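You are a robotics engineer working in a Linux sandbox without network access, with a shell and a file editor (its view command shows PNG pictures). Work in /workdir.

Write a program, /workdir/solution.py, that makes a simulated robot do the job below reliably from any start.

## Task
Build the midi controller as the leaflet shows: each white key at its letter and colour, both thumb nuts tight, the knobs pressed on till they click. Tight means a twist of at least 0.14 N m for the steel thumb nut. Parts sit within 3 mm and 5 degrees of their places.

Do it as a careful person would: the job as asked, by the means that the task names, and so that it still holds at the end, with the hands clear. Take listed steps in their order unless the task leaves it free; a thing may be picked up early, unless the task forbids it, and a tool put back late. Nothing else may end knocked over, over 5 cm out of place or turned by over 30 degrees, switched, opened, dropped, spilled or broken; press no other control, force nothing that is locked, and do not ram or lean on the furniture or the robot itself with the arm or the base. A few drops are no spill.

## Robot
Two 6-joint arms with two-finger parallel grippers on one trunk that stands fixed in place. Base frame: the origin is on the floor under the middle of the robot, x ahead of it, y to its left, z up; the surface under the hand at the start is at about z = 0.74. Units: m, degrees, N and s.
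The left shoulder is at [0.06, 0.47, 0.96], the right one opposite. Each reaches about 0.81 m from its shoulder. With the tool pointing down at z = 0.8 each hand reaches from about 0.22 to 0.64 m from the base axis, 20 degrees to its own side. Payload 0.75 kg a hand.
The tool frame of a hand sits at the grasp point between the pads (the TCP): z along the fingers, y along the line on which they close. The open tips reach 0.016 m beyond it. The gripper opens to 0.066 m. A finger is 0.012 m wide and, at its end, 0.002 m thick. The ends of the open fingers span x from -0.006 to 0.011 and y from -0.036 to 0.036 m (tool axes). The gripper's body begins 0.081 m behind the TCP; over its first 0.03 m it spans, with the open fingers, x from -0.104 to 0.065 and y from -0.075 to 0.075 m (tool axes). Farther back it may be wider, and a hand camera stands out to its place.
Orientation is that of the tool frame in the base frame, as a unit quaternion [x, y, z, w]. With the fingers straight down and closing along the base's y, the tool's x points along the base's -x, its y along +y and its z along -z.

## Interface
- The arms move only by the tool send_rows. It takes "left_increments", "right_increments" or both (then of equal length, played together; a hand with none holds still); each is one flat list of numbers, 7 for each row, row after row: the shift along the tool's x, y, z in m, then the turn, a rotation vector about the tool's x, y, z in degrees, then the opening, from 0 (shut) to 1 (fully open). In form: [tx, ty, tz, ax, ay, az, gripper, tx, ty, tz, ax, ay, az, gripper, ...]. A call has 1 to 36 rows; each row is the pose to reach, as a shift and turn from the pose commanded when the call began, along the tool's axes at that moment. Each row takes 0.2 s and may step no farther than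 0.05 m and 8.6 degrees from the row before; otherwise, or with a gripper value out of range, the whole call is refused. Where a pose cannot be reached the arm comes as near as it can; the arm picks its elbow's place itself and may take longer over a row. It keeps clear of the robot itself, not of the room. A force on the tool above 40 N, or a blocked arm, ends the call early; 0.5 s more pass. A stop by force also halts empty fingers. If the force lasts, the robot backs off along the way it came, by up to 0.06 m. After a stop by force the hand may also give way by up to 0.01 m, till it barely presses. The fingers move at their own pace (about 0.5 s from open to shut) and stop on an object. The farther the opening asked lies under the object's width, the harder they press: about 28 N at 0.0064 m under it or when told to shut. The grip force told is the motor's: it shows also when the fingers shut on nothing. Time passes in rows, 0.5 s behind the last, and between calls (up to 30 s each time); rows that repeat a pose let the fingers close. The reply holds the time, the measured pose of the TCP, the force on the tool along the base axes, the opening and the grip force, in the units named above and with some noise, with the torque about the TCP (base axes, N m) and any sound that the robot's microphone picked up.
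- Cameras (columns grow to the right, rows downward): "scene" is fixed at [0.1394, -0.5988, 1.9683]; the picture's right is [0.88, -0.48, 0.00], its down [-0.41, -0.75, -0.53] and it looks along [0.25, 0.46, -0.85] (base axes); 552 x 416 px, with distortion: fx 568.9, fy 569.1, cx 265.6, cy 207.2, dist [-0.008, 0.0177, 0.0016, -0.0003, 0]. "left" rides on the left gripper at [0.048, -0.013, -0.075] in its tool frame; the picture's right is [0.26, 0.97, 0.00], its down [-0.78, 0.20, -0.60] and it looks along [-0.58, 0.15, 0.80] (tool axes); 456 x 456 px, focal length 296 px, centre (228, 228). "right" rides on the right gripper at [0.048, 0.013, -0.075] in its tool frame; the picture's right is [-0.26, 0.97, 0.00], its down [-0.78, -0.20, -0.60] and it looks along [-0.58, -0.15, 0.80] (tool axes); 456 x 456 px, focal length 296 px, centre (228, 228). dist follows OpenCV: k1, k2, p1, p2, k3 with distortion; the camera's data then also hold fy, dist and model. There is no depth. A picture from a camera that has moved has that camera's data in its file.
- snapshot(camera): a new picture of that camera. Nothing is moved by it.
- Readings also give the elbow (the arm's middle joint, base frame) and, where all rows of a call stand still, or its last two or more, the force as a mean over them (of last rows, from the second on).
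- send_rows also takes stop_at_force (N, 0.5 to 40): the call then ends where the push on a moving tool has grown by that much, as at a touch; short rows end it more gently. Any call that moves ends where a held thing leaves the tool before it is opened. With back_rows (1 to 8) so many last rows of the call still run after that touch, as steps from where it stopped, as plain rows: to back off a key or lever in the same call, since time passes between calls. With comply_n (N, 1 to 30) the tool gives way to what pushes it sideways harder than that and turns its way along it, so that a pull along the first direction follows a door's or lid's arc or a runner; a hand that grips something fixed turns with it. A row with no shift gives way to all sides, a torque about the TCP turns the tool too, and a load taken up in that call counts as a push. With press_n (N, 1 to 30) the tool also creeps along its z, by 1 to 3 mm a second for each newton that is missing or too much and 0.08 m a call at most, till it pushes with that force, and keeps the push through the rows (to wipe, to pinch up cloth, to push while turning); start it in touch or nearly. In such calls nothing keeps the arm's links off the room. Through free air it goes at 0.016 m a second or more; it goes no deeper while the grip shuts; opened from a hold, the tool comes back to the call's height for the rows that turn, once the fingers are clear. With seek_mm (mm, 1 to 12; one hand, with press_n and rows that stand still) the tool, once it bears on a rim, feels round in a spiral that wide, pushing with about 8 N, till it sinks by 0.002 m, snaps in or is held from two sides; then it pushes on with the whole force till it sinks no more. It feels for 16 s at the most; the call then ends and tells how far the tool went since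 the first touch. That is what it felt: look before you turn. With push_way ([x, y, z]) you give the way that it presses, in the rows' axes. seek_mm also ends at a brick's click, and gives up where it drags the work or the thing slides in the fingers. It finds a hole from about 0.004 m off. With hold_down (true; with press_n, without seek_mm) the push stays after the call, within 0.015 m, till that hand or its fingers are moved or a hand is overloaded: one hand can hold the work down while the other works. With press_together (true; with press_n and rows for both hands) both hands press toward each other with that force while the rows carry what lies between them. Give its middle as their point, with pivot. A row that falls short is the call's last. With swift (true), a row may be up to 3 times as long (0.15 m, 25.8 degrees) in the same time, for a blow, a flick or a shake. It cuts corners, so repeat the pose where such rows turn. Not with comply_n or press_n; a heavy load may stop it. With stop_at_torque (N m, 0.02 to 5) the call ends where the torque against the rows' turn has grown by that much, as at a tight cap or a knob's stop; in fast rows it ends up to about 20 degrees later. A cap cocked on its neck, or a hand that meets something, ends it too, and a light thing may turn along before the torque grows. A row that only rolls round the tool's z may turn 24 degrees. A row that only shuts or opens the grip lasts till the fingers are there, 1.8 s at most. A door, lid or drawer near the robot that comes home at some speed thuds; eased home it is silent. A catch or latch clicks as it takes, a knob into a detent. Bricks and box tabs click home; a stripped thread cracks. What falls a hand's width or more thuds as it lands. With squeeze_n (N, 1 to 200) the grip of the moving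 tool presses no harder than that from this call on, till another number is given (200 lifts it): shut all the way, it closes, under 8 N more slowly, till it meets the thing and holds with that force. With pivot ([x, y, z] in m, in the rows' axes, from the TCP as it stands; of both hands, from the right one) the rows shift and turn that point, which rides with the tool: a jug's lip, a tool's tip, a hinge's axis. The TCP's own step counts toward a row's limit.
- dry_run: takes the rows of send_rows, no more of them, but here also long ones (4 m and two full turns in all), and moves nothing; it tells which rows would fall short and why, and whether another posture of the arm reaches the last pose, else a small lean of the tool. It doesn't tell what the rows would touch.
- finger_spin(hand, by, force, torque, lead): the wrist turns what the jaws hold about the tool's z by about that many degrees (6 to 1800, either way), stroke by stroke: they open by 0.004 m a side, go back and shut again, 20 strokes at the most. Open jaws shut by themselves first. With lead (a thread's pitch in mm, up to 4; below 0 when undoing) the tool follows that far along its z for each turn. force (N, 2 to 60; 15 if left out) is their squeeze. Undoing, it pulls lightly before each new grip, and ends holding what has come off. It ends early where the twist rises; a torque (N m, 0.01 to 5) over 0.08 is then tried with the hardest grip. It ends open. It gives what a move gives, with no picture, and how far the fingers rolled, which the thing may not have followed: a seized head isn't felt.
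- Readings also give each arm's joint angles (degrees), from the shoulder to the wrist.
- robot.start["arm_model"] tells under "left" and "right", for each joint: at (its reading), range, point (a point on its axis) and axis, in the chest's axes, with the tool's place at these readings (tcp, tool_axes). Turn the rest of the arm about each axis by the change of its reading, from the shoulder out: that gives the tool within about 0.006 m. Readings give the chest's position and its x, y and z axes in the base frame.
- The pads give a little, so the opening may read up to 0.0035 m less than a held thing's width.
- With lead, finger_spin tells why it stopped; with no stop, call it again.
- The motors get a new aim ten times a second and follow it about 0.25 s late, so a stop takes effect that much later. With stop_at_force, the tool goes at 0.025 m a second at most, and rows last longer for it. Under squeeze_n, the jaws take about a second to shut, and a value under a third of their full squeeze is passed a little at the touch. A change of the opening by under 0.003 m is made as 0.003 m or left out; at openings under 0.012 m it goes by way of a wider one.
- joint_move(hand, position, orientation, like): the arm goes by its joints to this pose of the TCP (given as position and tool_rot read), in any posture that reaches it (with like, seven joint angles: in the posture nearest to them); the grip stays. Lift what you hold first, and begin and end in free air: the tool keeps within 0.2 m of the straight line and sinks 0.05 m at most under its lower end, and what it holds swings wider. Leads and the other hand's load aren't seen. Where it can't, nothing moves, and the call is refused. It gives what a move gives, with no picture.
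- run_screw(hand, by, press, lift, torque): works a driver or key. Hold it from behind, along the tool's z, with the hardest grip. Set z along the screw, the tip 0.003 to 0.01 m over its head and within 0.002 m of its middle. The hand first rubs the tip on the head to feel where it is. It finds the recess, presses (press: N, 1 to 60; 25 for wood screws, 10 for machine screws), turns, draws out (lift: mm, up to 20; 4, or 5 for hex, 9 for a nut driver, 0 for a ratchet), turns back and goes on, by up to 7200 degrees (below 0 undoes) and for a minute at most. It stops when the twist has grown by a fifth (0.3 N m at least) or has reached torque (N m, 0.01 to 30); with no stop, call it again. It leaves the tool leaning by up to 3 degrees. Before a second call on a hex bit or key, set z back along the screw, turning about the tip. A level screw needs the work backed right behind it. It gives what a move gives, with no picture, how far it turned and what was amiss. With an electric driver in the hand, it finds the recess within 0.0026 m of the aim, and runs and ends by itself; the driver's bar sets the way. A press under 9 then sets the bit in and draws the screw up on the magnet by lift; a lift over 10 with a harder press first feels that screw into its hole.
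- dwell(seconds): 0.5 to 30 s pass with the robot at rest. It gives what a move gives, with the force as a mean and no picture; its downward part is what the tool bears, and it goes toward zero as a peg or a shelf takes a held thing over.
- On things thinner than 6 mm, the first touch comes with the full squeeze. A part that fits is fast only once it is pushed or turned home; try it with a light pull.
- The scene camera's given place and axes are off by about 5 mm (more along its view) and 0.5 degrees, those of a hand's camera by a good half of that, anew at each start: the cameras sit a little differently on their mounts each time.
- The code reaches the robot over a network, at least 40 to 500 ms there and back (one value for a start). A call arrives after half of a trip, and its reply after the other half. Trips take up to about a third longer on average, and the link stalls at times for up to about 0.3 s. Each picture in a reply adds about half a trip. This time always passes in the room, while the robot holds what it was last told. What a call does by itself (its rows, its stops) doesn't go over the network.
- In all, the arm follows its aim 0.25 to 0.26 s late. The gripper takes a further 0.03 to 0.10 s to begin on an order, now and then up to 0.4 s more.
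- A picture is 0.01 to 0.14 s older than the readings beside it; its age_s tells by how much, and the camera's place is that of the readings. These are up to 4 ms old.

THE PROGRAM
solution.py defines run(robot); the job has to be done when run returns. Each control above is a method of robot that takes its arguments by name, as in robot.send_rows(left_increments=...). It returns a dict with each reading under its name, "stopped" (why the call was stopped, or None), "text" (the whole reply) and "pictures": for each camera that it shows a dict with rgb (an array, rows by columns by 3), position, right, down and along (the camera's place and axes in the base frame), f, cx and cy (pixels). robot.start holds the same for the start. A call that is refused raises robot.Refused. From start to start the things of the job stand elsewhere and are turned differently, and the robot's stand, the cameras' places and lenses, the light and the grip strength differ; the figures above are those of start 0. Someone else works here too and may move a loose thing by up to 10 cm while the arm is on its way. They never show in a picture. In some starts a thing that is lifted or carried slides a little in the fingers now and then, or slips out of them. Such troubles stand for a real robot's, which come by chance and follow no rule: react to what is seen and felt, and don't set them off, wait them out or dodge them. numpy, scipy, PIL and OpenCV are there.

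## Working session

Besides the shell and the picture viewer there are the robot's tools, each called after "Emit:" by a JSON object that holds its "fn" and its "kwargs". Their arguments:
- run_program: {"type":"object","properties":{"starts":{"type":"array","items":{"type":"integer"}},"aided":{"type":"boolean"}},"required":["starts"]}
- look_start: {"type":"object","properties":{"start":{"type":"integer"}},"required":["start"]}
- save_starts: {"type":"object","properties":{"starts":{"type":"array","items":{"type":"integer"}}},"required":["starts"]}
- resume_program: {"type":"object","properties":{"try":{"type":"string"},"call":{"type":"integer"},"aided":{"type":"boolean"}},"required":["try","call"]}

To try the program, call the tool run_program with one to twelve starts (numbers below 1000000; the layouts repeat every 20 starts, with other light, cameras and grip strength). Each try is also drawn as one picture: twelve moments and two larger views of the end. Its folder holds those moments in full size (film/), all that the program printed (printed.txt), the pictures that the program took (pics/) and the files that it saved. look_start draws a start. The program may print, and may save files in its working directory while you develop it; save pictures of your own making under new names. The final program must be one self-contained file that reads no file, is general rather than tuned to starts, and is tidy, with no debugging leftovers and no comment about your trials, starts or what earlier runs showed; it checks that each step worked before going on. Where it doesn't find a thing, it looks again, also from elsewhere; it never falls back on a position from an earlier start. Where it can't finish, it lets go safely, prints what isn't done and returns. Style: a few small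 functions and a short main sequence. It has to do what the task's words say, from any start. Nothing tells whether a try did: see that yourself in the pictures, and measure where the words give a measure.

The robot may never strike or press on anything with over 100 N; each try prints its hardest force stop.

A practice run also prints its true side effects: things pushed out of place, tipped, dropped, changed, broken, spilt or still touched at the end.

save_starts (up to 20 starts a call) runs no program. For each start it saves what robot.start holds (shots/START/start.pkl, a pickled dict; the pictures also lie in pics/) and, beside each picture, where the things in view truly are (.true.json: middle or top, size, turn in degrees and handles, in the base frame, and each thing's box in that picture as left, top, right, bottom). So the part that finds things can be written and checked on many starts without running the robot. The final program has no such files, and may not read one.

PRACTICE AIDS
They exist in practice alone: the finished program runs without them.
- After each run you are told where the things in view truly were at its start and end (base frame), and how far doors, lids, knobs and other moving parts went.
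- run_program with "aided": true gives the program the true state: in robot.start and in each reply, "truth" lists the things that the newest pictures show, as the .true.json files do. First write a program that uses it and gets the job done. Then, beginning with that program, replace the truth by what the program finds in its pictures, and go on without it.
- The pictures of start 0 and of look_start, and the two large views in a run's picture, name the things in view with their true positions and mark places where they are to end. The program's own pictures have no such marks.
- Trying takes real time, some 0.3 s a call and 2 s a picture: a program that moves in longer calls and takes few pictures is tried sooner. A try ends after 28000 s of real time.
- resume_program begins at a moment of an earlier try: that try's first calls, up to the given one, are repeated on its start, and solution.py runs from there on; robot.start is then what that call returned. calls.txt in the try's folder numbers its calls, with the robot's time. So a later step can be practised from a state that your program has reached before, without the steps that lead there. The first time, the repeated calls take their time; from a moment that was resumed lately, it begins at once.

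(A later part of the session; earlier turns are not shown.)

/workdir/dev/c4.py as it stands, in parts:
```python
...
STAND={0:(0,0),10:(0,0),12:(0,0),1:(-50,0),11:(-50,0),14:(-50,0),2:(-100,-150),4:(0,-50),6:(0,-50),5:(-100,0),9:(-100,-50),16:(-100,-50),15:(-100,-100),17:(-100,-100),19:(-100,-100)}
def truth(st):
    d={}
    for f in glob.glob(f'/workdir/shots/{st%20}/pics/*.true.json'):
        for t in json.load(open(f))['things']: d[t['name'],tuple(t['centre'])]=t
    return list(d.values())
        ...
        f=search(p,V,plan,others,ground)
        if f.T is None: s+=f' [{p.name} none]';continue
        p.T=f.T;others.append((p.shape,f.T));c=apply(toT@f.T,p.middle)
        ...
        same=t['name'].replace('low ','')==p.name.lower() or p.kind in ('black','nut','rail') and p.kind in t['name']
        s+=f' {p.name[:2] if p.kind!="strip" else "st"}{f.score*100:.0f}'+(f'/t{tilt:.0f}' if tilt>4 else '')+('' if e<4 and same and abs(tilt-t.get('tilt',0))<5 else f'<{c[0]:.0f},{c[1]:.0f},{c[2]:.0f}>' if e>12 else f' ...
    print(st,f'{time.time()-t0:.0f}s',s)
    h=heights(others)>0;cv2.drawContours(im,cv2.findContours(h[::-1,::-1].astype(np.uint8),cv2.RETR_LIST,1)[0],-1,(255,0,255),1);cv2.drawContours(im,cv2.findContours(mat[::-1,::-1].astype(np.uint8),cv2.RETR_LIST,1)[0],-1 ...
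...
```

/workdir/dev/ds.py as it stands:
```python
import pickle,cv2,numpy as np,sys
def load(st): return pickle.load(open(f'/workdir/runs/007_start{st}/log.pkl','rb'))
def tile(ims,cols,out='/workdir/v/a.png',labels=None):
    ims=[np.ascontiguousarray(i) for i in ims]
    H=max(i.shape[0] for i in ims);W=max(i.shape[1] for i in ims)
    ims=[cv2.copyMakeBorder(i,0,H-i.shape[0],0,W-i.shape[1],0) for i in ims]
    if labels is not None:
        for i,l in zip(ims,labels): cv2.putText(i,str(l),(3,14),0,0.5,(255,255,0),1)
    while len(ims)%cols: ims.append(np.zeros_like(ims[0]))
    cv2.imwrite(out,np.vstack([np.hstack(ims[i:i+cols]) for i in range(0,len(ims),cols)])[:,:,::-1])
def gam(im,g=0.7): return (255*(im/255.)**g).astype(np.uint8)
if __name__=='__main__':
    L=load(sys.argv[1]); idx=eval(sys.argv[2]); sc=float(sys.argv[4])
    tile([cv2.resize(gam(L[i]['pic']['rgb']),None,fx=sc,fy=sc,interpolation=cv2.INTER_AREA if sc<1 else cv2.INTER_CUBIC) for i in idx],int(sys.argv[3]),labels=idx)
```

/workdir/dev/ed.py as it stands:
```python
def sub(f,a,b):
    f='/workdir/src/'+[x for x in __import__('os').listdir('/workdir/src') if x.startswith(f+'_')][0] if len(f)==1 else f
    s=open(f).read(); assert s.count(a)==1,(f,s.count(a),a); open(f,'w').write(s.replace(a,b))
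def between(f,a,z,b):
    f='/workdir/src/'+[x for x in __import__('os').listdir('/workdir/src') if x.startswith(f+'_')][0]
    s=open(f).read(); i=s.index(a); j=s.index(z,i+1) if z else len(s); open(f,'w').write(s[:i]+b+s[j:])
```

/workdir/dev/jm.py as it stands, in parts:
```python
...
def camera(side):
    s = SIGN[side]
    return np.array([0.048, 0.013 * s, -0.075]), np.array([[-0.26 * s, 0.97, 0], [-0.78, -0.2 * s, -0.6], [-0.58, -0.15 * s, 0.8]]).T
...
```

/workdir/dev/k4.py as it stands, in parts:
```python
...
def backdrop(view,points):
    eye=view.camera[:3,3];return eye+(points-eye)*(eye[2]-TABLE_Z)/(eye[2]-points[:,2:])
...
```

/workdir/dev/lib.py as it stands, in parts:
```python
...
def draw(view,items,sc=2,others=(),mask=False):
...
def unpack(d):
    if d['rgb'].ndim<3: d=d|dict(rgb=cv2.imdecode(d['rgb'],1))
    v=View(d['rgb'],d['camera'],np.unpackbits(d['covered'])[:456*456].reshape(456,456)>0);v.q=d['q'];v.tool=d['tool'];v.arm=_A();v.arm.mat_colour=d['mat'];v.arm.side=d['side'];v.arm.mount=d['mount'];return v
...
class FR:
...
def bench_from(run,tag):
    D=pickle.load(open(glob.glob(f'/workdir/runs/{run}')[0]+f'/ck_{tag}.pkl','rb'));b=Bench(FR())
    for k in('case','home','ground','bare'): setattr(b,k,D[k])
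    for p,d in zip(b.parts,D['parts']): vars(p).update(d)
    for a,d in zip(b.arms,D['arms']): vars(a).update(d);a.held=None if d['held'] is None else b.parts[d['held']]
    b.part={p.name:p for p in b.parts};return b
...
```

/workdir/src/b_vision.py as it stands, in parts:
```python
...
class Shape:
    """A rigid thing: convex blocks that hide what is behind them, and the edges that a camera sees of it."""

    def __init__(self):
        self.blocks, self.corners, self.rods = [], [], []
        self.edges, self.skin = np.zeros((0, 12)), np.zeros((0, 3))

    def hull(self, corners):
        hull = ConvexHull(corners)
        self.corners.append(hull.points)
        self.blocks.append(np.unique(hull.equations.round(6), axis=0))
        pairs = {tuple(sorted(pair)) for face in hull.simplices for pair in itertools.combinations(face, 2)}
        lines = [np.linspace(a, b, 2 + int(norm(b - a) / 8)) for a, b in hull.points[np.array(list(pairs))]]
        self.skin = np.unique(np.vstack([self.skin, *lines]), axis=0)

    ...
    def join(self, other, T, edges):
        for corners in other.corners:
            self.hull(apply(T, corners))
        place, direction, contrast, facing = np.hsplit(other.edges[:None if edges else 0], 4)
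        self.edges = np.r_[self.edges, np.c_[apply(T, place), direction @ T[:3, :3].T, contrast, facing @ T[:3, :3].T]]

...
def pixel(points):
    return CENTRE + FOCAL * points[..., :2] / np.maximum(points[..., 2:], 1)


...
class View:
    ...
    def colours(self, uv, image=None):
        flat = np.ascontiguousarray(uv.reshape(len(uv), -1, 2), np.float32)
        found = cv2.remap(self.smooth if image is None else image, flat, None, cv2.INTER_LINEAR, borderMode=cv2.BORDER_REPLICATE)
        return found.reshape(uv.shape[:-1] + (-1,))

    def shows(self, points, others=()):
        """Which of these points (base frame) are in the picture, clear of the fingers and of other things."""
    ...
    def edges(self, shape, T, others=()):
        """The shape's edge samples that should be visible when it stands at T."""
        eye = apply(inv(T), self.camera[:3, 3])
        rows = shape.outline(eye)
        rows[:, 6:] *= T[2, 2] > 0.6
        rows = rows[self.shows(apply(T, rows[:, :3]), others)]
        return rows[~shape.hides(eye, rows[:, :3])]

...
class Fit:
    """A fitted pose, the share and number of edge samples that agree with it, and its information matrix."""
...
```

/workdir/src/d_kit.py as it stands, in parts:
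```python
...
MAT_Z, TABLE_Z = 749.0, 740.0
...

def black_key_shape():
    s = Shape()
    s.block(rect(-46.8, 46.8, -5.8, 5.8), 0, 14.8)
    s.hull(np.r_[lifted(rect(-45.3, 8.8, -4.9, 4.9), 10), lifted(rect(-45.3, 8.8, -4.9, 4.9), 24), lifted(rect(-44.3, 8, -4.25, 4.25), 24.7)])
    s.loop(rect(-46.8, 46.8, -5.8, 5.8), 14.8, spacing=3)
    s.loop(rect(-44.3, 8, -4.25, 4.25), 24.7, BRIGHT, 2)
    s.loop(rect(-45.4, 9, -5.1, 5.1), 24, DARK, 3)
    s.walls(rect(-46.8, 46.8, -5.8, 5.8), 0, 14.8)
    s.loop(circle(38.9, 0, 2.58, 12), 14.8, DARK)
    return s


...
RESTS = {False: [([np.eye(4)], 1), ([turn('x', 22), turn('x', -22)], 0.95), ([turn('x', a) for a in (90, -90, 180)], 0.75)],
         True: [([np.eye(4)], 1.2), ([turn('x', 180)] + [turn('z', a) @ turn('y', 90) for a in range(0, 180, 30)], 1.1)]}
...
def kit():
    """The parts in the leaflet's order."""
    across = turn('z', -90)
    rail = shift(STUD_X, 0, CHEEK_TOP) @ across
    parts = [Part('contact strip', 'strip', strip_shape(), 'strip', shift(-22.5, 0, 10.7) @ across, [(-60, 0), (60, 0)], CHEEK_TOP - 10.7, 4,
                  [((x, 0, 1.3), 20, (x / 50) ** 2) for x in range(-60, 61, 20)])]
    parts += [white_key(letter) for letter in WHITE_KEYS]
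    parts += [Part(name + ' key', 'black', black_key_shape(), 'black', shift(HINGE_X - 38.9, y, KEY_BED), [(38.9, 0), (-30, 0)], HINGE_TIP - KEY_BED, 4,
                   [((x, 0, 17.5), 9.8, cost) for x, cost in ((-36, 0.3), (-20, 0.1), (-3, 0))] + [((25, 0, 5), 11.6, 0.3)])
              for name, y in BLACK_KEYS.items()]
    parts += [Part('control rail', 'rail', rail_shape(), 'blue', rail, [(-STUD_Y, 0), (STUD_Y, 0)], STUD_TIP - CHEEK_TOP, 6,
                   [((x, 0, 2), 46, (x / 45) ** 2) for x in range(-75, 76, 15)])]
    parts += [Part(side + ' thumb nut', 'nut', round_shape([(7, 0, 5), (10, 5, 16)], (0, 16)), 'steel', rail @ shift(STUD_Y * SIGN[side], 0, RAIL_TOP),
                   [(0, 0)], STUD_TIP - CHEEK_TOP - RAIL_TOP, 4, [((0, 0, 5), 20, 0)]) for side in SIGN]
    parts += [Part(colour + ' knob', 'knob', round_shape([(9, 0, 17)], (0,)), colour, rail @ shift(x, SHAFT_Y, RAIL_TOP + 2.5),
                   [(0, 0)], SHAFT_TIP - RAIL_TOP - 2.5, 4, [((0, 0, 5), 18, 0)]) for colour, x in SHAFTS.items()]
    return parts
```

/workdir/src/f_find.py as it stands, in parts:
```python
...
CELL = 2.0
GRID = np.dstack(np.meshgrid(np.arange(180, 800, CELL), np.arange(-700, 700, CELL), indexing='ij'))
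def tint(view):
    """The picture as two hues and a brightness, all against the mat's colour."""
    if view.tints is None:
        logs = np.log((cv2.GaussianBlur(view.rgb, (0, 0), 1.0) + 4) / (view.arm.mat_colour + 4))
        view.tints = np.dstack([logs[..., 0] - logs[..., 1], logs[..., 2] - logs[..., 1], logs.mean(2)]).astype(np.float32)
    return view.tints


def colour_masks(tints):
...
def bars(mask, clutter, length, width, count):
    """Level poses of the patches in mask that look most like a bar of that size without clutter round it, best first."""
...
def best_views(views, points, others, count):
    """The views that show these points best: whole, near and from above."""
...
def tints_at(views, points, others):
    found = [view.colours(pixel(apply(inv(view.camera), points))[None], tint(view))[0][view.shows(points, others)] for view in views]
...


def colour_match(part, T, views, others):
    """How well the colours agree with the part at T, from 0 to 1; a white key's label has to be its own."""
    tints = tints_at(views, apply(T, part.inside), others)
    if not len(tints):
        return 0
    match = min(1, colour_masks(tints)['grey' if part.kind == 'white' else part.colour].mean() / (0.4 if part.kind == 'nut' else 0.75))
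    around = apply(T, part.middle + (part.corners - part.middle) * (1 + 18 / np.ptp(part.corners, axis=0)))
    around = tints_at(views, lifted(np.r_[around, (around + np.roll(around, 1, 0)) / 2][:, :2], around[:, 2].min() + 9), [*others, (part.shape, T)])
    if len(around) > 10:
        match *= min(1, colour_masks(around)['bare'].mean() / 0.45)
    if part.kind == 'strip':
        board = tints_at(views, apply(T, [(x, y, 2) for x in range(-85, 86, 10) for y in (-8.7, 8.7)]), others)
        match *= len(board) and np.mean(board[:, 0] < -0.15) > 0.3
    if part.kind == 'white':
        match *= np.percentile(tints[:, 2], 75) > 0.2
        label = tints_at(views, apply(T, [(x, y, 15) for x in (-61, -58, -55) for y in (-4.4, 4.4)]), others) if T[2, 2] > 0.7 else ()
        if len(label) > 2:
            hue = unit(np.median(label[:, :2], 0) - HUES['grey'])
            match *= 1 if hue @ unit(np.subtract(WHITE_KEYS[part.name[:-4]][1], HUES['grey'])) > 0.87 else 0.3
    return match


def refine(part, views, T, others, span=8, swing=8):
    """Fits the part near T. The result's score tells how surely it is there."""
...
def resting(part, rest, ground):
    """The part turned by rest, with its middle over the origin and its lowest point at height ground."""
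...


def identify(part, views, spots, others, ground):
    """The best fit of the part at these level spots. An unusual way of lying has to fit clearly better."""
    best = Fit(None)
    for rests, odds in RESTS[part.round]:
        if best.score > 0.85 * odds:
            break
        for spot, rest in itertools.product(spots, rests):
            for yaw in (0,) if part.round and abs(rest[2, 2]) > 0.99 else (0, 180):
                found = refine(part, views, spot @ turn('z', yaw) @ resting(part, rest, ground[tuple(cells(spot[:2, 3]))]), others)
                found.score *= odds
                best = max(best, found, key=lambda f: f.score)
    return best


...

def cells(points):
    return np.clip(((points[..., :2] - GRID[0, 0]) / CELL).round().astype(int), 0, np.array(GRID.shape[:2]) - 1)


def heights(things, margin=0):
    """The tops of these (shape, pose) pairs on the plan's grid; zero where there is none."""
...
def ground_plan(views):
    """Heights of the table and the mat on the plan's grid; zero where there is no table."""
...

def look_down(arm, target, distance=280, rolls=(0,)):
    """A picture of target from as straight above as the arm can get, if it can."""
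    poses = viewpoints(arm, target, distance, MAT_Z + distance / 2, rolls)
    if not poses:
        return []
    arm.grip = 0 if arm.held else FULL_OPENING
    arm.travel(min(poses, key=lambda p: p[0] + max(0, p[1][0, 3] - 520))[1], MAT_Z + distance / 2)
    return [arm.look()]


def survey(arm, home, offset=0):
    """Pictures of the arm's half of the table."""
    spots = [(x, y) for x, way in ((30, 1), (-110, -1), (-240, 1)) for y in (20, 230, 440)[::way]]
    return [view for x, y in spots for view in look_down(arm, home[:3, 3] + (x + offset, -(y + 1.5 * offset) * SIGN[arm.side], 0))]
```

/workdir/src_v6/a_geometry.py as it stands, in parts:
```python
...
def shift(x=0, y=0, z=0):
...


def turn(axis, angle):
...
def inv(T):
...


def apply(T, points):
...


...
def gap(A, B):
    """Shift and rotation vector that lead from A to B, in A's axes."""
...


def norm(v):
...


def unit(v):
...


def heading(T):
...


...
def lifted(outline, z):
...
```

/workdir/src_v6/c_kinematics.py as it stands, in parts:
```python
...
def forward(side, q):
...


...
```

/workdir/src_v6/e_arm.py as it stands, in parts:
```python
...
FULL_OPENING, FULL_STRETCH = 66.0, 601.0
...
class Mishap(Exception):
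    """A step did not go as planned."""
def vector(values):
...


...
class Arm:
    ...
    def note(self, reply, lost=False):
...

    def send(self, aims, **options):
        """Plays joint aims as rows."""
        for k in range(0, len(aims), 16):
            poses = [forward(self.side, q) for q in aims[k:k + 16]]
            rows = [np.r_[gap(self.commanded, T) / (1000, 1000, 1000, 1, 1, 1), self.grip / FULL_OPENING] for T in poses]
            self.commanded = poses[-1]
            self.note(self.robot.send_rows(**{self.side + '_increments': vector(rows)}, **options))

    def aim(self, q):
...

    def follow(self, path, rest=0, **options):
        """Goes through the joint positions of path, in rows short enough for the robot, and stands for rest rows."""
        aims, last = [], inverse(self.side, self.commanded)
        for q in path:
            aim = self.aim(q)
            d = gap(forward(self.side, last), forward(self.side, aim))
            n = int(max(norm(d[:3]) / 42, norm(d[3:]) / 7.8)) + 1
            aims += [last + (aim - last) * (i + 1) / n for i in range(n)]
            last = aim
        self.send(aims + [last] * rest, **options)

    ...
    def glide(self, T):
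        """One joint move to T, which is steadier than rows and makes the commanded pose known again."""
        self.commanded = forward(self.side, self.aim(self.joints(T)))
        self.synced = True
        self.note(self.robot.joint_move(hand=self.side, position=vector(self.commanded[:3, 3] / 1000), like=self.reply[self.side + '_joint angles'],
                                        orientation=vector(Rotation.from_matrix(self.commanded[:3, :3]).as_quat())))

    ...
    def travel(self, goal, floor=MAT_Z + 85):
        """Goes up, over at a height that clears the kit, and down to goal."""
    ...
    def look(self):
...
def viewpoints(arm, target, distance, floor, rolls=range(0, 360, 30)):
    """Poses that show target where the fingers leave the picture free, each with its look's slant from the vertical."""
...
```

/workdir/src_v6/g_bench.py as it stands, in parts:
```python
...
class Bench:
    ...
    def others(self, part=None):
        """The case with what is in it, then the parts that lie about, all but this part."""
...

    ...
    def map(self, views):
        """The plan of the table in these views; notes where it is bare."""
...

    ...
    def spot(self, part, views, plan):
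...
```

```bash
cd /workdir; cp -r src src_v7; cat > /tmp/e.py <<'E'
from ed import *
sub('b','''    """A rigid thing: convex blocks that hide what is behind them, and the edges that a camera sees of it."""

    def __init__(self):
        self.blocks, self.corners, self.rods = [], [], []
''','''    """A rigid thing: convex blocks that hide what is behind them, and the edges that a camera sees of it.
    From farther off than sharp, the edges' contrasts blur into each other."""

    def __init__(self, sharp=np.inf):
        self.blocks, self.corners, self.rods, self.sharp = [], [], [], sharp
''')
sub('b',"rows[:, 6:] *= T[2, 2] > 0.6\n","rows[:, 6:] *= T[2, 2] > 0.6 and norm(eye) < shape.sharp\n")
sub('d','''def black_key_shape():
    s = Shape()''','''def black_key_shape():
    s = Shape(sharp=220)''')
between('f','def colour_match','    if part.kind == \'strip\':','''def backdrop(view, points):
    """The spots of the table that the view shows behind these points."""
    eye = view.camera[:3, 3]
    return eye + (points - eye) * (eye[2] - TABLE_Z) / (eye[2] - points[:, 2:])


def colour_match(part, T, views, others):
    """How well the colours agree with the part at T, from 0 to 1: its own inside, the table's round it, and on a white key its own label."""
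    tints = tints_at(views, apply(T, part.inside), others)
    if not len(tints):
        return 0
    match = min(1, colour_masks(tints)['grey' if part.kind == 'white' else part.colour].mean() / (0.4 if part.kind == 'nut' else 0.75))
    around = np.vstack([tints_at([view], backdrop(view, apply(T, part.halo)), [*others, (part.shape, T)]) for view in views])
    if len(around) > 10:
        match *= np.interp(colour_masks(around)['bare'].mean(), (0, 0.45, 0.85, 0.98), (0, 0.7, 0.75, 1))
''')
E
dev/py /tmp/e.py; cat > dev/k6.py <<'E'
from lib import *
import lib
from c4 import truth,STAND
def log(*a,**k): pass
for run in eval(sys.argv[1]):
    d=pickle.load(open(f'/workdir/runs/{run}/survey0.pkl','rb'));V=[unpack(v) for v in d['views']];st=int(run.split('start')[1])
    b=Bench(FR());b.case=b.home=d['case'];b.ground=ground_plan(V);plan=b.map(V);t0=time.time()
    dx,dy=STAND.get(st%20,(-50,-100));toT=shift(575+dx,40+dy,749)@inv(b.case);TT=truth(st);s=''
    b.spot_all(V,plan) if hasattr(b,'spot_all') else [b.spot(p,V,plan) for p in sorted(b.parts,key=lambda p:-np.ptp(p.corners,axis=0)[0])]
    for p in b.parts:
        if p.T is None: s+=f' [{p.name} none]';continue
        f=refine(p,V,p.T,b.others(p));c=apply(toT@p.T,p.middle)
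        t=min(TT,key=lambda t:norm(np.array(t['centre'])*1000-c));e=norm(np.array(t['centre'])*1000-c);tilt=np.degrees(np.arccos(p.T[2,2]))
        same=t['name'].replace('low ','')==p.name.lower() or p.kind in ('black','nut','rail') and p.kind in t['name']
        s+=f' {p.name[:2] if p.kind!="strip" else "st"}{f.score*100:.0f}'+(f'/t{tilt:.0f}' if tilt>4 else '')+('' if e<5 and same and abs(tilt-t.get('tilt',0))<5 else f'<{c[0]:.0f},{c[1]:.0f},{c[2]:.0f}>' if e>12 else f'!({e:.0f},{t.get("tilt")},{t["name"]})')
    print(st,f'{time.time()-t0:.0f}s',s,flush=True)
E
cd dev; (./py k6.py "['027_start%d'%s for s in (20,21,22,23,24)]" > /tmp/o1 2>&1 & ./py k6.py "['027_start%d'%s for s in (25,26,27,28,35,38)]" > /tmp/o2 2>&1; wait); cat /tmp/o1 /tmp/o2
```

```text
20 48s  st73 C 93 D 97 E 87 F 95 G 96 A 96 B 95 hi85/t19 C#75 D#75 F#75 G#73 A#72 co75 le90 ri87<408,-151,756> or90<453,-250,756> gr86<449,-291,757>
21 47s  st74 C 94 D 96 E 87 F 94 G 95 A 95 B 96 hi86/t4 C#88 D#77 F#72 G#73 A#73 co77 le98<316,-175,756> ri89 or92<406,-237,757> gr88<337,-294,757>
22 62s  st70 C 96 D 98 E 87 F 92/t6 G 97 A 94 B 95 hi96/t5 C#83/t6 D#77 F#76 G#74 A#73 co78 le95<286,-309,758> ri75/t90 or86<281,-349,757> gr90<332,-456,757>
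23 88s  st60 C 94 D 97 E 87 F 92 G 97 A 96 B 95 hi91 C#62 D#60 F#58 G#60 A#56 co70 le85<356,-254,757> ri79 or95<344,-289,757> gr89<528,-488,748>
24 61s  st69 C 96 D 98 E 87 F 93/t5 G 96 A 96 B 95 hi90/t5 C#67 D#64 F#59 G#56 A#51 co74 le86 ri80<453,-222,757> or96<392,-273,757> gr89<550,-328,756>
25 46s  st76 C 96 D 98 E 89 F 92/t4 G 96 A 96 B 96 hi94 C#89 D#86 F#81 G#75 A#75 co76 le98<287,-158,757> ri94 or92<361,-204,757> gr90<434,-320,749>
26 63s  st70 C 94 D 98 E 89 F 96/t4 G 98 A 96 B 90 hi87 C#78 D#62 F#66 G#66 A#61 co72/t16 le89 ri43/t90<351,-237,752> or90<439,-293,757> gr94<368,-345,757>
27 50s  st73 C 96 D 97 E 88 F 82/t5 G 85 A 96 B 97 hi89/t5 C#72 D#75 F#71 G#73 A#72 co81 le87 ri78<376,-278,756> or91<392,-334,757> gr95<524,-448,749>
28 53s  st79 C 95 D 97 E 88 F 93/t7 G 94 A 93 B 93 hi90 C#82 D#75 F#81 G#72/t7!(3,0,black key) A#75 co82/t19 le92<376,-277,756> ri61/t90!(5,90,steel thumb nut) or90<306,-317,747> gr90/t90<406,-429,749>
35 49s  st75 C 95 D 97 E 87 F 91 G 96 A 95 B 97 hi92 C#81 D#89 F#76 G#79 A#75 co78 le88 ri70/t90<254,-262,750> or95<273,-331,757> gr90<314,-353,758>
38 55s  st71 C 91 D 97 E 88 F 97 G 97 A 97 B 96 hi90 C#76 D#73 F#69 G#68 A#83/t96!(2,90,black key) co74 le89 ri73/t90<293,-266,749> or90<402,-315,757> gr91<413,-405,757>
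```

```bash
cd /workdir/dev; cat > k7.py <<'E'
from lib import *
def stats(part,T,views,others):
    t=tints_at(views,apply(T,part.inside),others)
    if not len(t): return 0,0,0
    m=colour_masks(t)
    h=np.vstack([tints_at([v],backdrop(v,apply(T,part.halo)),[*others,(part.shape,T)]) for v in views])
    return m['grey' if part.kind=='white' else part.colour].mean(),colour_masks(h)['bare'].mean() if len(h) else -1
ims=[]
for run in ['027_start23','027_start24','027_start26','027_start28']:
    d=pickle.load(open(f'/workdir/runs/{run}/survey0.pkl','rb'));V=[unpack(v) for v in d['views']];b=bench_from(run,'survey')
    for p in b.parts:
        if p.kind not in('black','nut','strip'): continue
        o=b.others(p);f=refine(p,V,p.T,o);vs=best_views(V,apply(p.T,p.inside),o,3)
        print(run[-2:],p.name,round(f.score,2),round(f.share,2),int(f.count),np.round(stats(p,f.T,vs,o),2),[int(norm(v.camera[:3,3]-p.T[:3,3])) for v in vs])
        if p.name in('A# key','right thumb nut'):
            v=vs[0];uv=pixel(apply(inv(v.camera)@f.T,p.middle)).astype(int);im=draw(v,[(p.shape,f.T)],4,o);x,y=np.clip(uv*4-190,0,456*4-380);ims.append(im[y:y+380,x:x+380])
tile(ims,4,out='/workdir/v/a.png')
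E
./py k7.py
```

```text
23 contact strip 0.6 0.6 422 [0.9 1. ] [275, 314]
23 C# key 0.6 0.6 377 [0.85 1.  ] [278, 314, 387]
23 D# key 0.62 0.62 364 [0.82 1.  ] [303, 320, 274]
23 F# key 0.6 0.6 351 [0.83 1.  ] [274, 315, 388]
23 G# key 0.55 0.55 341 [0.83 1.  ] [292, 322, 303]
23 A# key 0.54 0.58 344 [0.71 1.  ] [281, 326, 397]
23 left thumb nut 0.85 0.86 127 [0.96 0.98] [289, 290, 335]
23 right thumb nut 0.79 0.79 129 [0.96 0.99] [291, 308, 319]
24 contact strip 0.69 0.69 679 [0.92 1.  ] [321, 278, 236]
24 C# key 0.66 0.66 374 [0.76 1.  ] [288, 325, 401]
24 D# key 0.66 0.66 423 [0.84 1.  ] [286, 323, 399]
24 F# key 0.56 0.64 346 [0.66 1.  ] [296, 332, 406]
24 G# key 0.51 0.67 389 [0.57 1.  ] [325, 358, 443]
24 A# key 0.59 0.64 351 [0.69 1.  ] [291, 328, 403]
24 left thumb nut 0.86 0.86 143 [0.96 0.99] [290, 299, 308]
24 right thumb nut 0.8 0.82 138 [0.9  0.97] [282, 304, 340]
26 contact strip 0.7 0.7 665 [0.91 1.  ] [318, 278, 234]
26 C# key 0.66 0.66 429 [0.86 1.  ] [278, 318, 392]
26 D# key 0.66 0.66 371 [0.78 1.  ] [285, 324, 397]
26 F# key 0.61 0.68 356 [0.67 1.  ] [292, 331, 403]
26 G# key 0.64 0.67 358 [0.72 1.  ] [289, 328, 401]Traceback (most recent call last):
  File "/workdir/dev/k7.py", line 13, in <module>
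    o=b.others(p);f=refine(p,V,p.T,o);vs=best_views(V,apply(p.T,p.inside),o,3)
                    ~~~~~~^^^^^^^^^^^
  File "/workdir/src/f_find.py", line 114, in refine
    views = best_views(views, apply(T, part.inside), others, 3)
                              ~~~~~^^^^^^^^^^^^^^^^
  File "/workdir/src/a_geometry.py", line 40, in apply
    return np.asarray(points, float) @ T[:3, :3].T + T[:3, 3]
                                       ~^^^^^^^^
TypeError: 'NoneType' object is not subscriptable
```

View /workdir/v/a.png

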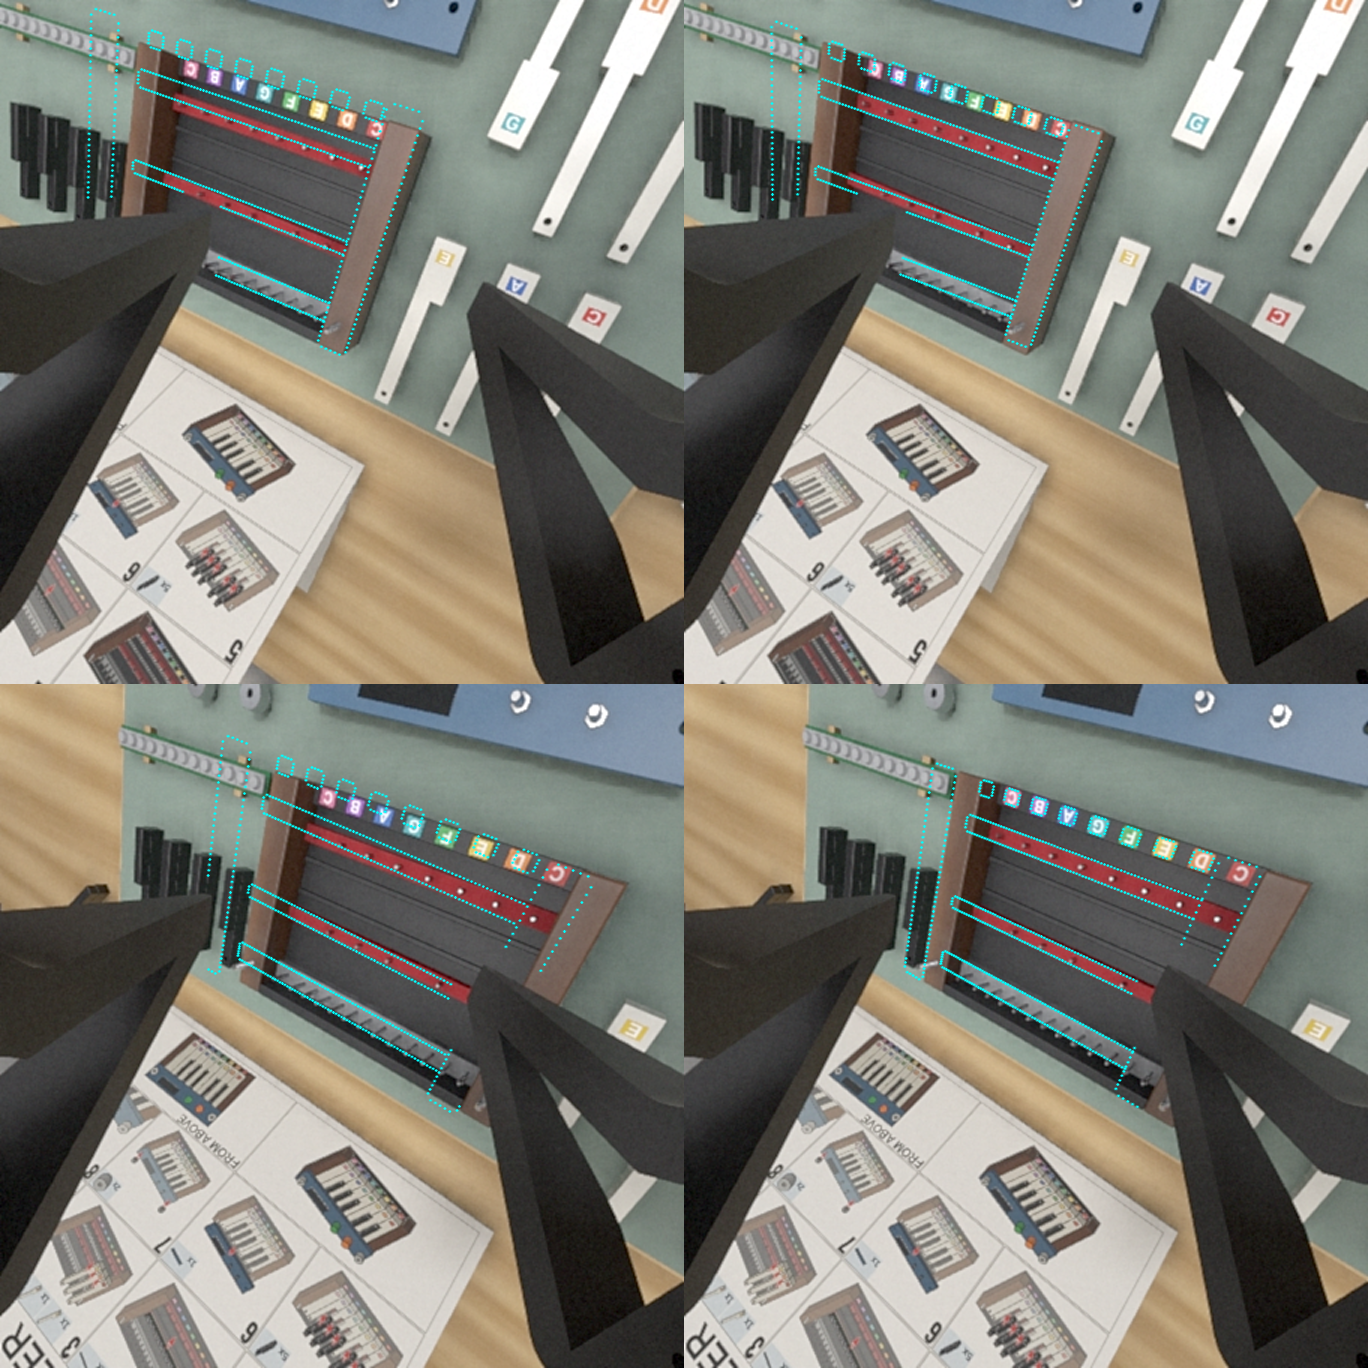

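```bash
cd /workdir/dev; sed -i "s/if p.kind not in('black','nut','strip'): continue/if p.kind not in('black','nut','strip') or p.T is None: continue/; s/\['027_start23','027_start24','027_start26','027_start28'\]/['027_start24','027_start26','027_start28','027_start35']/; s/p.name in('A# key',/p.name in('G# key',/" k7.py; ./py k7.py | grep 'nut\|G#'
```

```text
24 G# key 0.51 0.67 389 [0.57 1.  ] [325, 358, 443]
24 left thumb nut 0.86 0.86 143 [0.96 0.99] [290, 299, 308]
24 right thumb nut 0.8 0.82 138 [0.9  0.97] [282, 304, 340]
26 G# key 0.64 0.67 358 [0.72 1.  ] [289, 328, 401]
26 left thumb nut 0.89 0.89 138 [0.89 0.98] [288, 287, 412]
26 right thumb nut 0.47 0.57 78 [0.59 0.89] [276, 351]
28 G# key 0.7 0.7 402 [0.87 1.  ] [293, 319, 288]
28 left thumb nut 0.92 0.92 120 [0.94 1.  ] [283, 291, 349]
28 right thumb nut 0.61 0.82 169 [0.75 0.83] [285, 323, 370]
35 G# key 0.74 0.74 390 [0.85 1.  ] [330, 409, 423]
35 left thumb nut 0.88 0.88 143 [0.94 1.  ] [286, 316, 319]
35 right thumb nut 0.71 0.71 123 [0.75 1.  ] [282, 339, 294]
```

View /workdir/v/a.png

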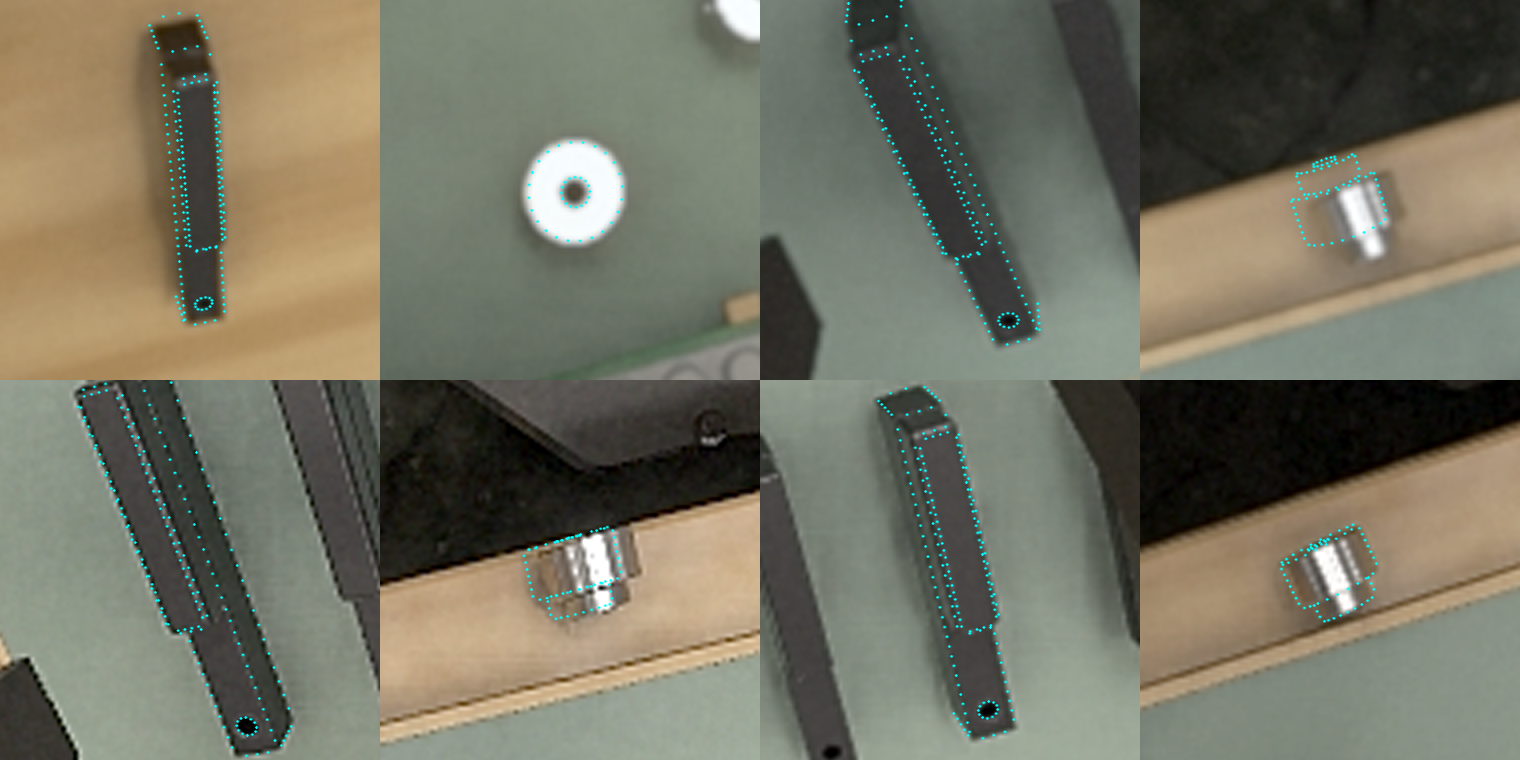

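```bash
cd /workdir; python3 - <<'E'
import glob,re
for f in sorted(glob.glob('runs/02[2-7]*/log.txt')):
    L=open(f).read().split('\n');cur=None
    for l in L:
        if l.startswith('MOVE'):
            if cur: print(cur)
            cur=(f[5:16]+' '+re.sub(r' +',' ',l[5:].split(' t ')[0])) if '#' in l and 'seat' in l else None
        elif cur and l.startswith('  end'):
            v=[float(x) for x in re.findall(r'-?\d+\.\d*',l)];cur+=' | z%.0f,%.0f d%.0f'%(v[2],v[5],v[6])
        elif cur and l.startswith('  seated'): cur+=' '+' '.join(l.split()[1:3])
        elif cur and l.startswith('MISHAP'): cur+=' M:'+l[7:30]
    if cur: print(cur)
E
```

```text
027_start23 C# key right [-36. 0. 17.5] 36 1 seat | z3,3 d1 False 0.39 True 0.54
027_start23 D# key right [-20. 0. 17.5] 30 1 seat | z-1,-0 d0 True 0.58
027_start23 F# key right [-20. 0. 17.5] 18 1 seat | z1,1 d0 False 0.68 True 0.54
027_start23 G# key right [-20. 0. 17.5] 12 1 seat | z-1,0 d1 False 0.8 True 0.51
027_start23 A# key right [-3. 0. 17.5] 12 1 seat M:the A# key is not where
027_start23 A# key right [-3. 0. 17.5] 12 1 seat M:the A# key is not where
027_start23 A# key right [-3. 0. 17.5] 12 1 seat M:the A# key is not where
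027_start23 A# key right [-3. 0. 17.5] 12 1 seat M:the A# key is not where
027_start23 A# key right [-3. 0. 17.5] 12 1 seat M:the A# key is not where
027_start23 A# key right [-3. 0. 17.5] 12 1 seat M:the A# key is not where
027_start23 A# key right [-3. 0. 17.5] 12 1 seat M:the A# key is not where
027_start23 A# key right [-3. 0. 17.5] 12 1 seat M:the A# key is not where
027_start23 A# key right [-3. 0. 17.5] 12 1 seat M:the A# key is not where
027_start23 A# key right [-3. 0. 17.5] 12 1 seat M:the A# key is not where
027_start24 C# key left [-20. 0. 17.5] 24 1 seat M:the fingers missed
027_start24 C# key left [-20. 0. 17.5] 24 1 seat M:the C# key is not where
027_start25 C# key left [-3. 0. 17.5] 6 1 seat | z1,1 d1 True 0.67
027_start25 D# key left [-3. 0. 17.5] 12 1 seat | z-0,-0 d-1 True 0.82
027_start25 F# key right [-36. 0. 17.5] 36 1 seat M:the F# key is not where
027_start25 F# key right [-36. 0. 17.5] 36 1 seat M:the F# key is not where
027_start25 F# key right [-36. 0. 17.5] 36 1 seat M:the F# key is not where
027_start25 F# key right [-36. 0. 17.5] 36 1 seat M:the F# key is not where
027_start25 F# key right [-36. 0. 17.5] 36 1 seat M:the F# key is not where
027_start25 F# key right [-36. 0. 17.5] 36 1 seat M:the F# key is not where
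027_start25 F# key right [-36. 0. 17.5] 36 1 seat M:the F# key is not where
027_start25 F# key right [-36. 0. 17.5] 36 1 seat M:the F# key is not where
027_start25 F# key right [-36. 0. 17.5] 36 1 seat M:the F# key is not where
027_start25 F# key right [-36. 0. 17.5] 36 1 seat M:the F# key is not where
027_start27 C# key right [-36. 0. 17.5] 36 1 seat | z12,4 d0 | z5,5 d-2 | z5,5 d2 | z5,5 d0 M:the C# key does not go 
027_start27 C# key left [-20. 0. 17.5] 30 1 seat | z-1,-0 d0 True 0.59
027_start27 D# key right [-20. 0. 17.5] 30 1 seat | z2,2 d0 True 0.62
027_start27 F# key right [-20. 0. 17.5] 18 1 seat | z-0,1 d0 True 0.72
027_start27 G# key right [-20. 0. 17.5] 12 1 seat | z1,1 d0 True 0.74
027_start27 A# key right [-3. 0. 17.5] 0 1 seat | z-0,-1 d4 True 0.75
027_start28 C# key right [-36. 0. 17.5] 36 1 seat | z6,7 d1 | z18,18 d3 | z4,4 d2 False 0.56 False 0.46
027_start28 C# key left [-36. 0. 17.5] 30 1 seat M:the C# key is not where
027_start28 C# key right [-36. 0. 17.5] 36 1 seat | z27,24 d0 | z25,24 d0 | z25,24 d-1 | z24,23 d1 M:the C# key does not go 
027_start28 C# key left [-36. 0. 17.5] 30 1 seat | z26,23 d2 | z25,23 d1 | z25,23 d1 | z25,23 d1 M:the C# key does not go 
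027_start28 C# key left [-36. 0. 17.5] 30 1 seat | z25,24 d0 | z26,24 d0 | z26,24 d0 | z26,24 d0 M:the C# key does not go 
027_start28 C# key left [-36. 0. 17.5] 30 1 seat | z22,20 d2 | z23,21 d0 | z24,23 d0 | z25,23 d-1 M:the C# key does not go  M:the C# key is not where
027_start28 C# key right [-36. 0. 17.5] 36 1 seat | z27,25 d0 | z26,24 d-2 | z26,24 d1 | z25,24 d0 M:the C# key does not go 
027_start28 C# key right [-36. 0. 17.5] 30 1 seat | z26,23 d1 | z25,23 d2 | z22,21 d2 | z25,22 d2 M:the C# key does not go 
```

```bash
cd /workdir; cat > /tmp/e.py <<'E'
from ed import *
# ---- arm
sub('e','''    def send(self, aims, **options):
        """Plays joint aims as rows."""
        for k in range(0, len(aims), 16):
            poses = [forward(self.side, q) for q in aims[k:k + 16]]
            rows = [np.r_[gap(self.commanded, T) / (1000, 1000, 1000, 1, 1, 1), self.grip / FULL_OPENING] for T in poses]
            self.commanded = poses[-1]
            self.note(self.robot.send_rows(**{self.side + '_increments': vector(rows)}, **options))
''','''    def order(self, control, **arguments):
        try:
            self.note(control(**arguments))
        except self.robot.Refused as refusal:
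            self.note(self.reply, lost=True)
            raise Mishap(str(refusal)) from refusal

    def send(self, aims):
        """Plays joint aims as rows."""
        for k in range(0, len(aims), 16):
            poses = [forward(self.side, q) for q in aims[k:k + 16]]
            rows = [np.r_[gap(self.commanded, T) / (1000, 1000, 1000, 1, 1, 1), self.grip / FULL_OPENING] for T in poses]
            self.commanded = poses[-1]
            self.order(self.robot.send_rows, **{self.side + '_increments': vector(rows)})
''')
sub('e',"def follow(self, path, rest=0, **options):","def follow(self, path, rest=0):")
sub('e',"self.send(aims + [last] * rest, **options)","self.send(aims + [last] * rest)")
sub('e','''        self.note(self.robot.joint_move(hand=self.side, position=vector(self.commanded[:3, 3] / 1000), like=self.reply[self.side + '_joint angles'],
                                        orientation=vector(Rotation.from_matrix(self.commanded[:3, :3]).as_quat())))''',
'''        self.order(self.robot.joint_move, hand=self.side, position=vector(self.commanded[:3, 3] / 1000),
                   orientation=vector(Rotation.from_matrix(self.commanded[:3, :3]).as_quat()), like=self.reply[self.side + '_joint angles'])''')
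# ---- kit
sub('d',"for x, cost in ((-36, 0.3), (-20, 0.1), (-3, 0))]","for x, cost in ((-36, 2.4), (-20, 0.1), (-3, 0))]")
sub('d',"[((x, 0, 1.3), 20, (x / 50) ** 2) for x in range(-60, 61, 20)])]","[((x, 0, 1.3), 20, (x / 50) ** 2) for x in range(-60, 61, 20)] + [((x, 0, 4.5), 15, 5) for x in (-40, 0, 40)])]")
# ---- find
sub('f',"/ (0.4 if part.kind == 'nut' else 0.75))","/ {'nut': 0.4, 'black': 0.6}.get(part.kind, 0.75))")
between('f','def identify(','def cells(','''def propped(part, spot, rest, support):
    """The part turned by rest over a level spot, sloping lengthwise as it would come to lie on these heights."""
    lying = resting(part, rest, 0)
    length, width, _ = np.ptp(apply(lying, part.corners), axis=0)
    under = np.array([(x, y, 0) for x in np.arange(2 - length / 2, length / 2 - 1, CELL) for y in (-0.2 * width, 0.2 * width)])
    tops = support[tuple(cells(apply(spot, under)).T)]
    height, _, slope = min(((tops + under[:, 0] * np.tan(np.radians(a))).max(), abs(a), a) for a in ((0,) if part.round else range(-30, 31, 2)))
    return shift(z=height) @ spot @ turn('y', slope) @ lying


def spot_under(part, T):
    return shift(*apply(T, part.middle)[:2]) @ turn('z', heading(T))


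def best_of(fits):
    return max(fits, key=lambda found: found.score)


def identify(part, views, spots, others, ground):
    """The best fit of the part at these level spots. An unusual way of lying has to fit clearly better."""
    best, support = Fit(None), np.maximum(np.maximum(ground, TABLE_Z), heights(others))
    for rests, odds in RESTS[part.round]:
        if best.score > 0.85 * odds:
            break
        for spot, rest in itertools.product(spots, rests):
            for yaw in (0,) if part.round and abs(rest[2, 2]) > 0.99 else (0, 180):
                found = refine(part, views, propped(part, spot @ turn('z', yaw), rest, support), others)
                found.score *= odds
                best = best_of([best, found])
    return best


def patches(part, mask, clutter, count):
    length, width, _ = np.ptp(part.corners, axis=0) * {'nut': 0.7, 'white': (1, 0.75, 1), 'strip': (1, 0.75, 1)}.get(part.kind, (1, 1.1, 1))
    return bars(mask, clutter, length, width, count)


def search(part, views, plan, others, ground):
    """The best fit of the part on the table. Behind the mat, among the things that are no part of the kit, it has to fit better."""
    vacant = heights(others, 3) == 0
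    mask = plan[part.colour] & vacant & (cv2.dilate(ground, np.ones((5, 5))) > 0)
    clutter = ~plan['bare'] & vacant & ((ground > 0) | ~plan['dark'])
    back = apply(inv(others[0][1]), lifted(GRID.reshape(-1, 2), MAT_Z))[:, 0].reshape(ground.shape) > 170
    best = Fit(None)
    for zone, odds in ((~back, 1), (back, 0.7)):
        if best.score < 0.85 * odds:
            found = identify(part, views, patches(part, mask & zone, clutter, 10 if part.kind == 'white' else 6), others, ground)
            found.score *= odds
            best = best_of([best, found])
    return best


def changes(view, case, before, case_before):
    """Where on and beside the case the view differs from an earlier one that was taken from the same place."""
    points = apply(inv(case), lifted(GRID.reshape(-1, 2), MAT_Z + 35))
    shown, tints = (abs(points[:, :2] + (5, 0)) < (115, 145)).all(1), []
    for v, T in ((view, case), (before, case_before)):
        shown &= v.shows(apply(T, points))
        tints.append(v.colours(pixel(apply(inv(v.camera) @ T, points)).reshape(GRID.shape), tint(v)))
    now, then, near = *tints, np.ones((3, 3), np.uint8)
    beyond = np.maximum(np.maximum(now - cv2.dilate(then, near), cv2.erode(then, near) - now), 0)
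    changed = shown.reshape(GRID.shape[:2]) & (norm(beyond) > 0.15)
    return cv2.morphologyEx(changed.astype(np.uint8), cv2.MORPH_CLOSE, np.ones((5, 5), np.uint8)) > 0


''')
between('f','def look_down(','def survey(','''def look_down(arm, target, distance=280, aside=0):
    """A picture of target, if the arm can take one: from as straight above as it gets, or leaning aside by this slope."""
    poses = [T for _, T in viewpoints(arm, target, distance, MAT_Z + distance / 2, (0,))]
    if not poses:
        return []
    eye = target + distance * unit((0, aside, 1))
    arm.grip = 0 if arm.held else FULL_OPENING
    arm.travel(min(poses, key=lambda T: 57 * norm((T @ arm.mount)[:3, 3] - eye) / distance + max(0, T[0, 3] - 520)), MAT_Z + distance / 2)
    return [arm.look()]


''')
E
dev/py /tmp/e.py; grep -n "look_down(" src/*.py | cut -c1-170
```

```text
src/f_find.py:305:def look_down(arm, target, distance=280, aside=0):
src/f_find.py:319:    return [view for x, y in spots for view in look_down(arm, home[:3, 3] + (x + offset, -(y + 1.5 * offset) * SIGN[arm.side], 0))]
src/g_bench.py:72:            views = look_down(arm, last + (20, 0, 0), 300) + look_down(arm, last - (60, 0, 0), 260)
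src/h_hands.py:52:        for view in look_down(arm, bench.case[:3, 3] + (0, dy, 0), 300):
src/h_hands.py:255:            views += look_down(arm, apply(part.T, part.middle), 190)
src/k_job.py:38:        bench.map(look_down(bench.nearest_arm(target) if move is None else bench.use(move[0]), target))
```

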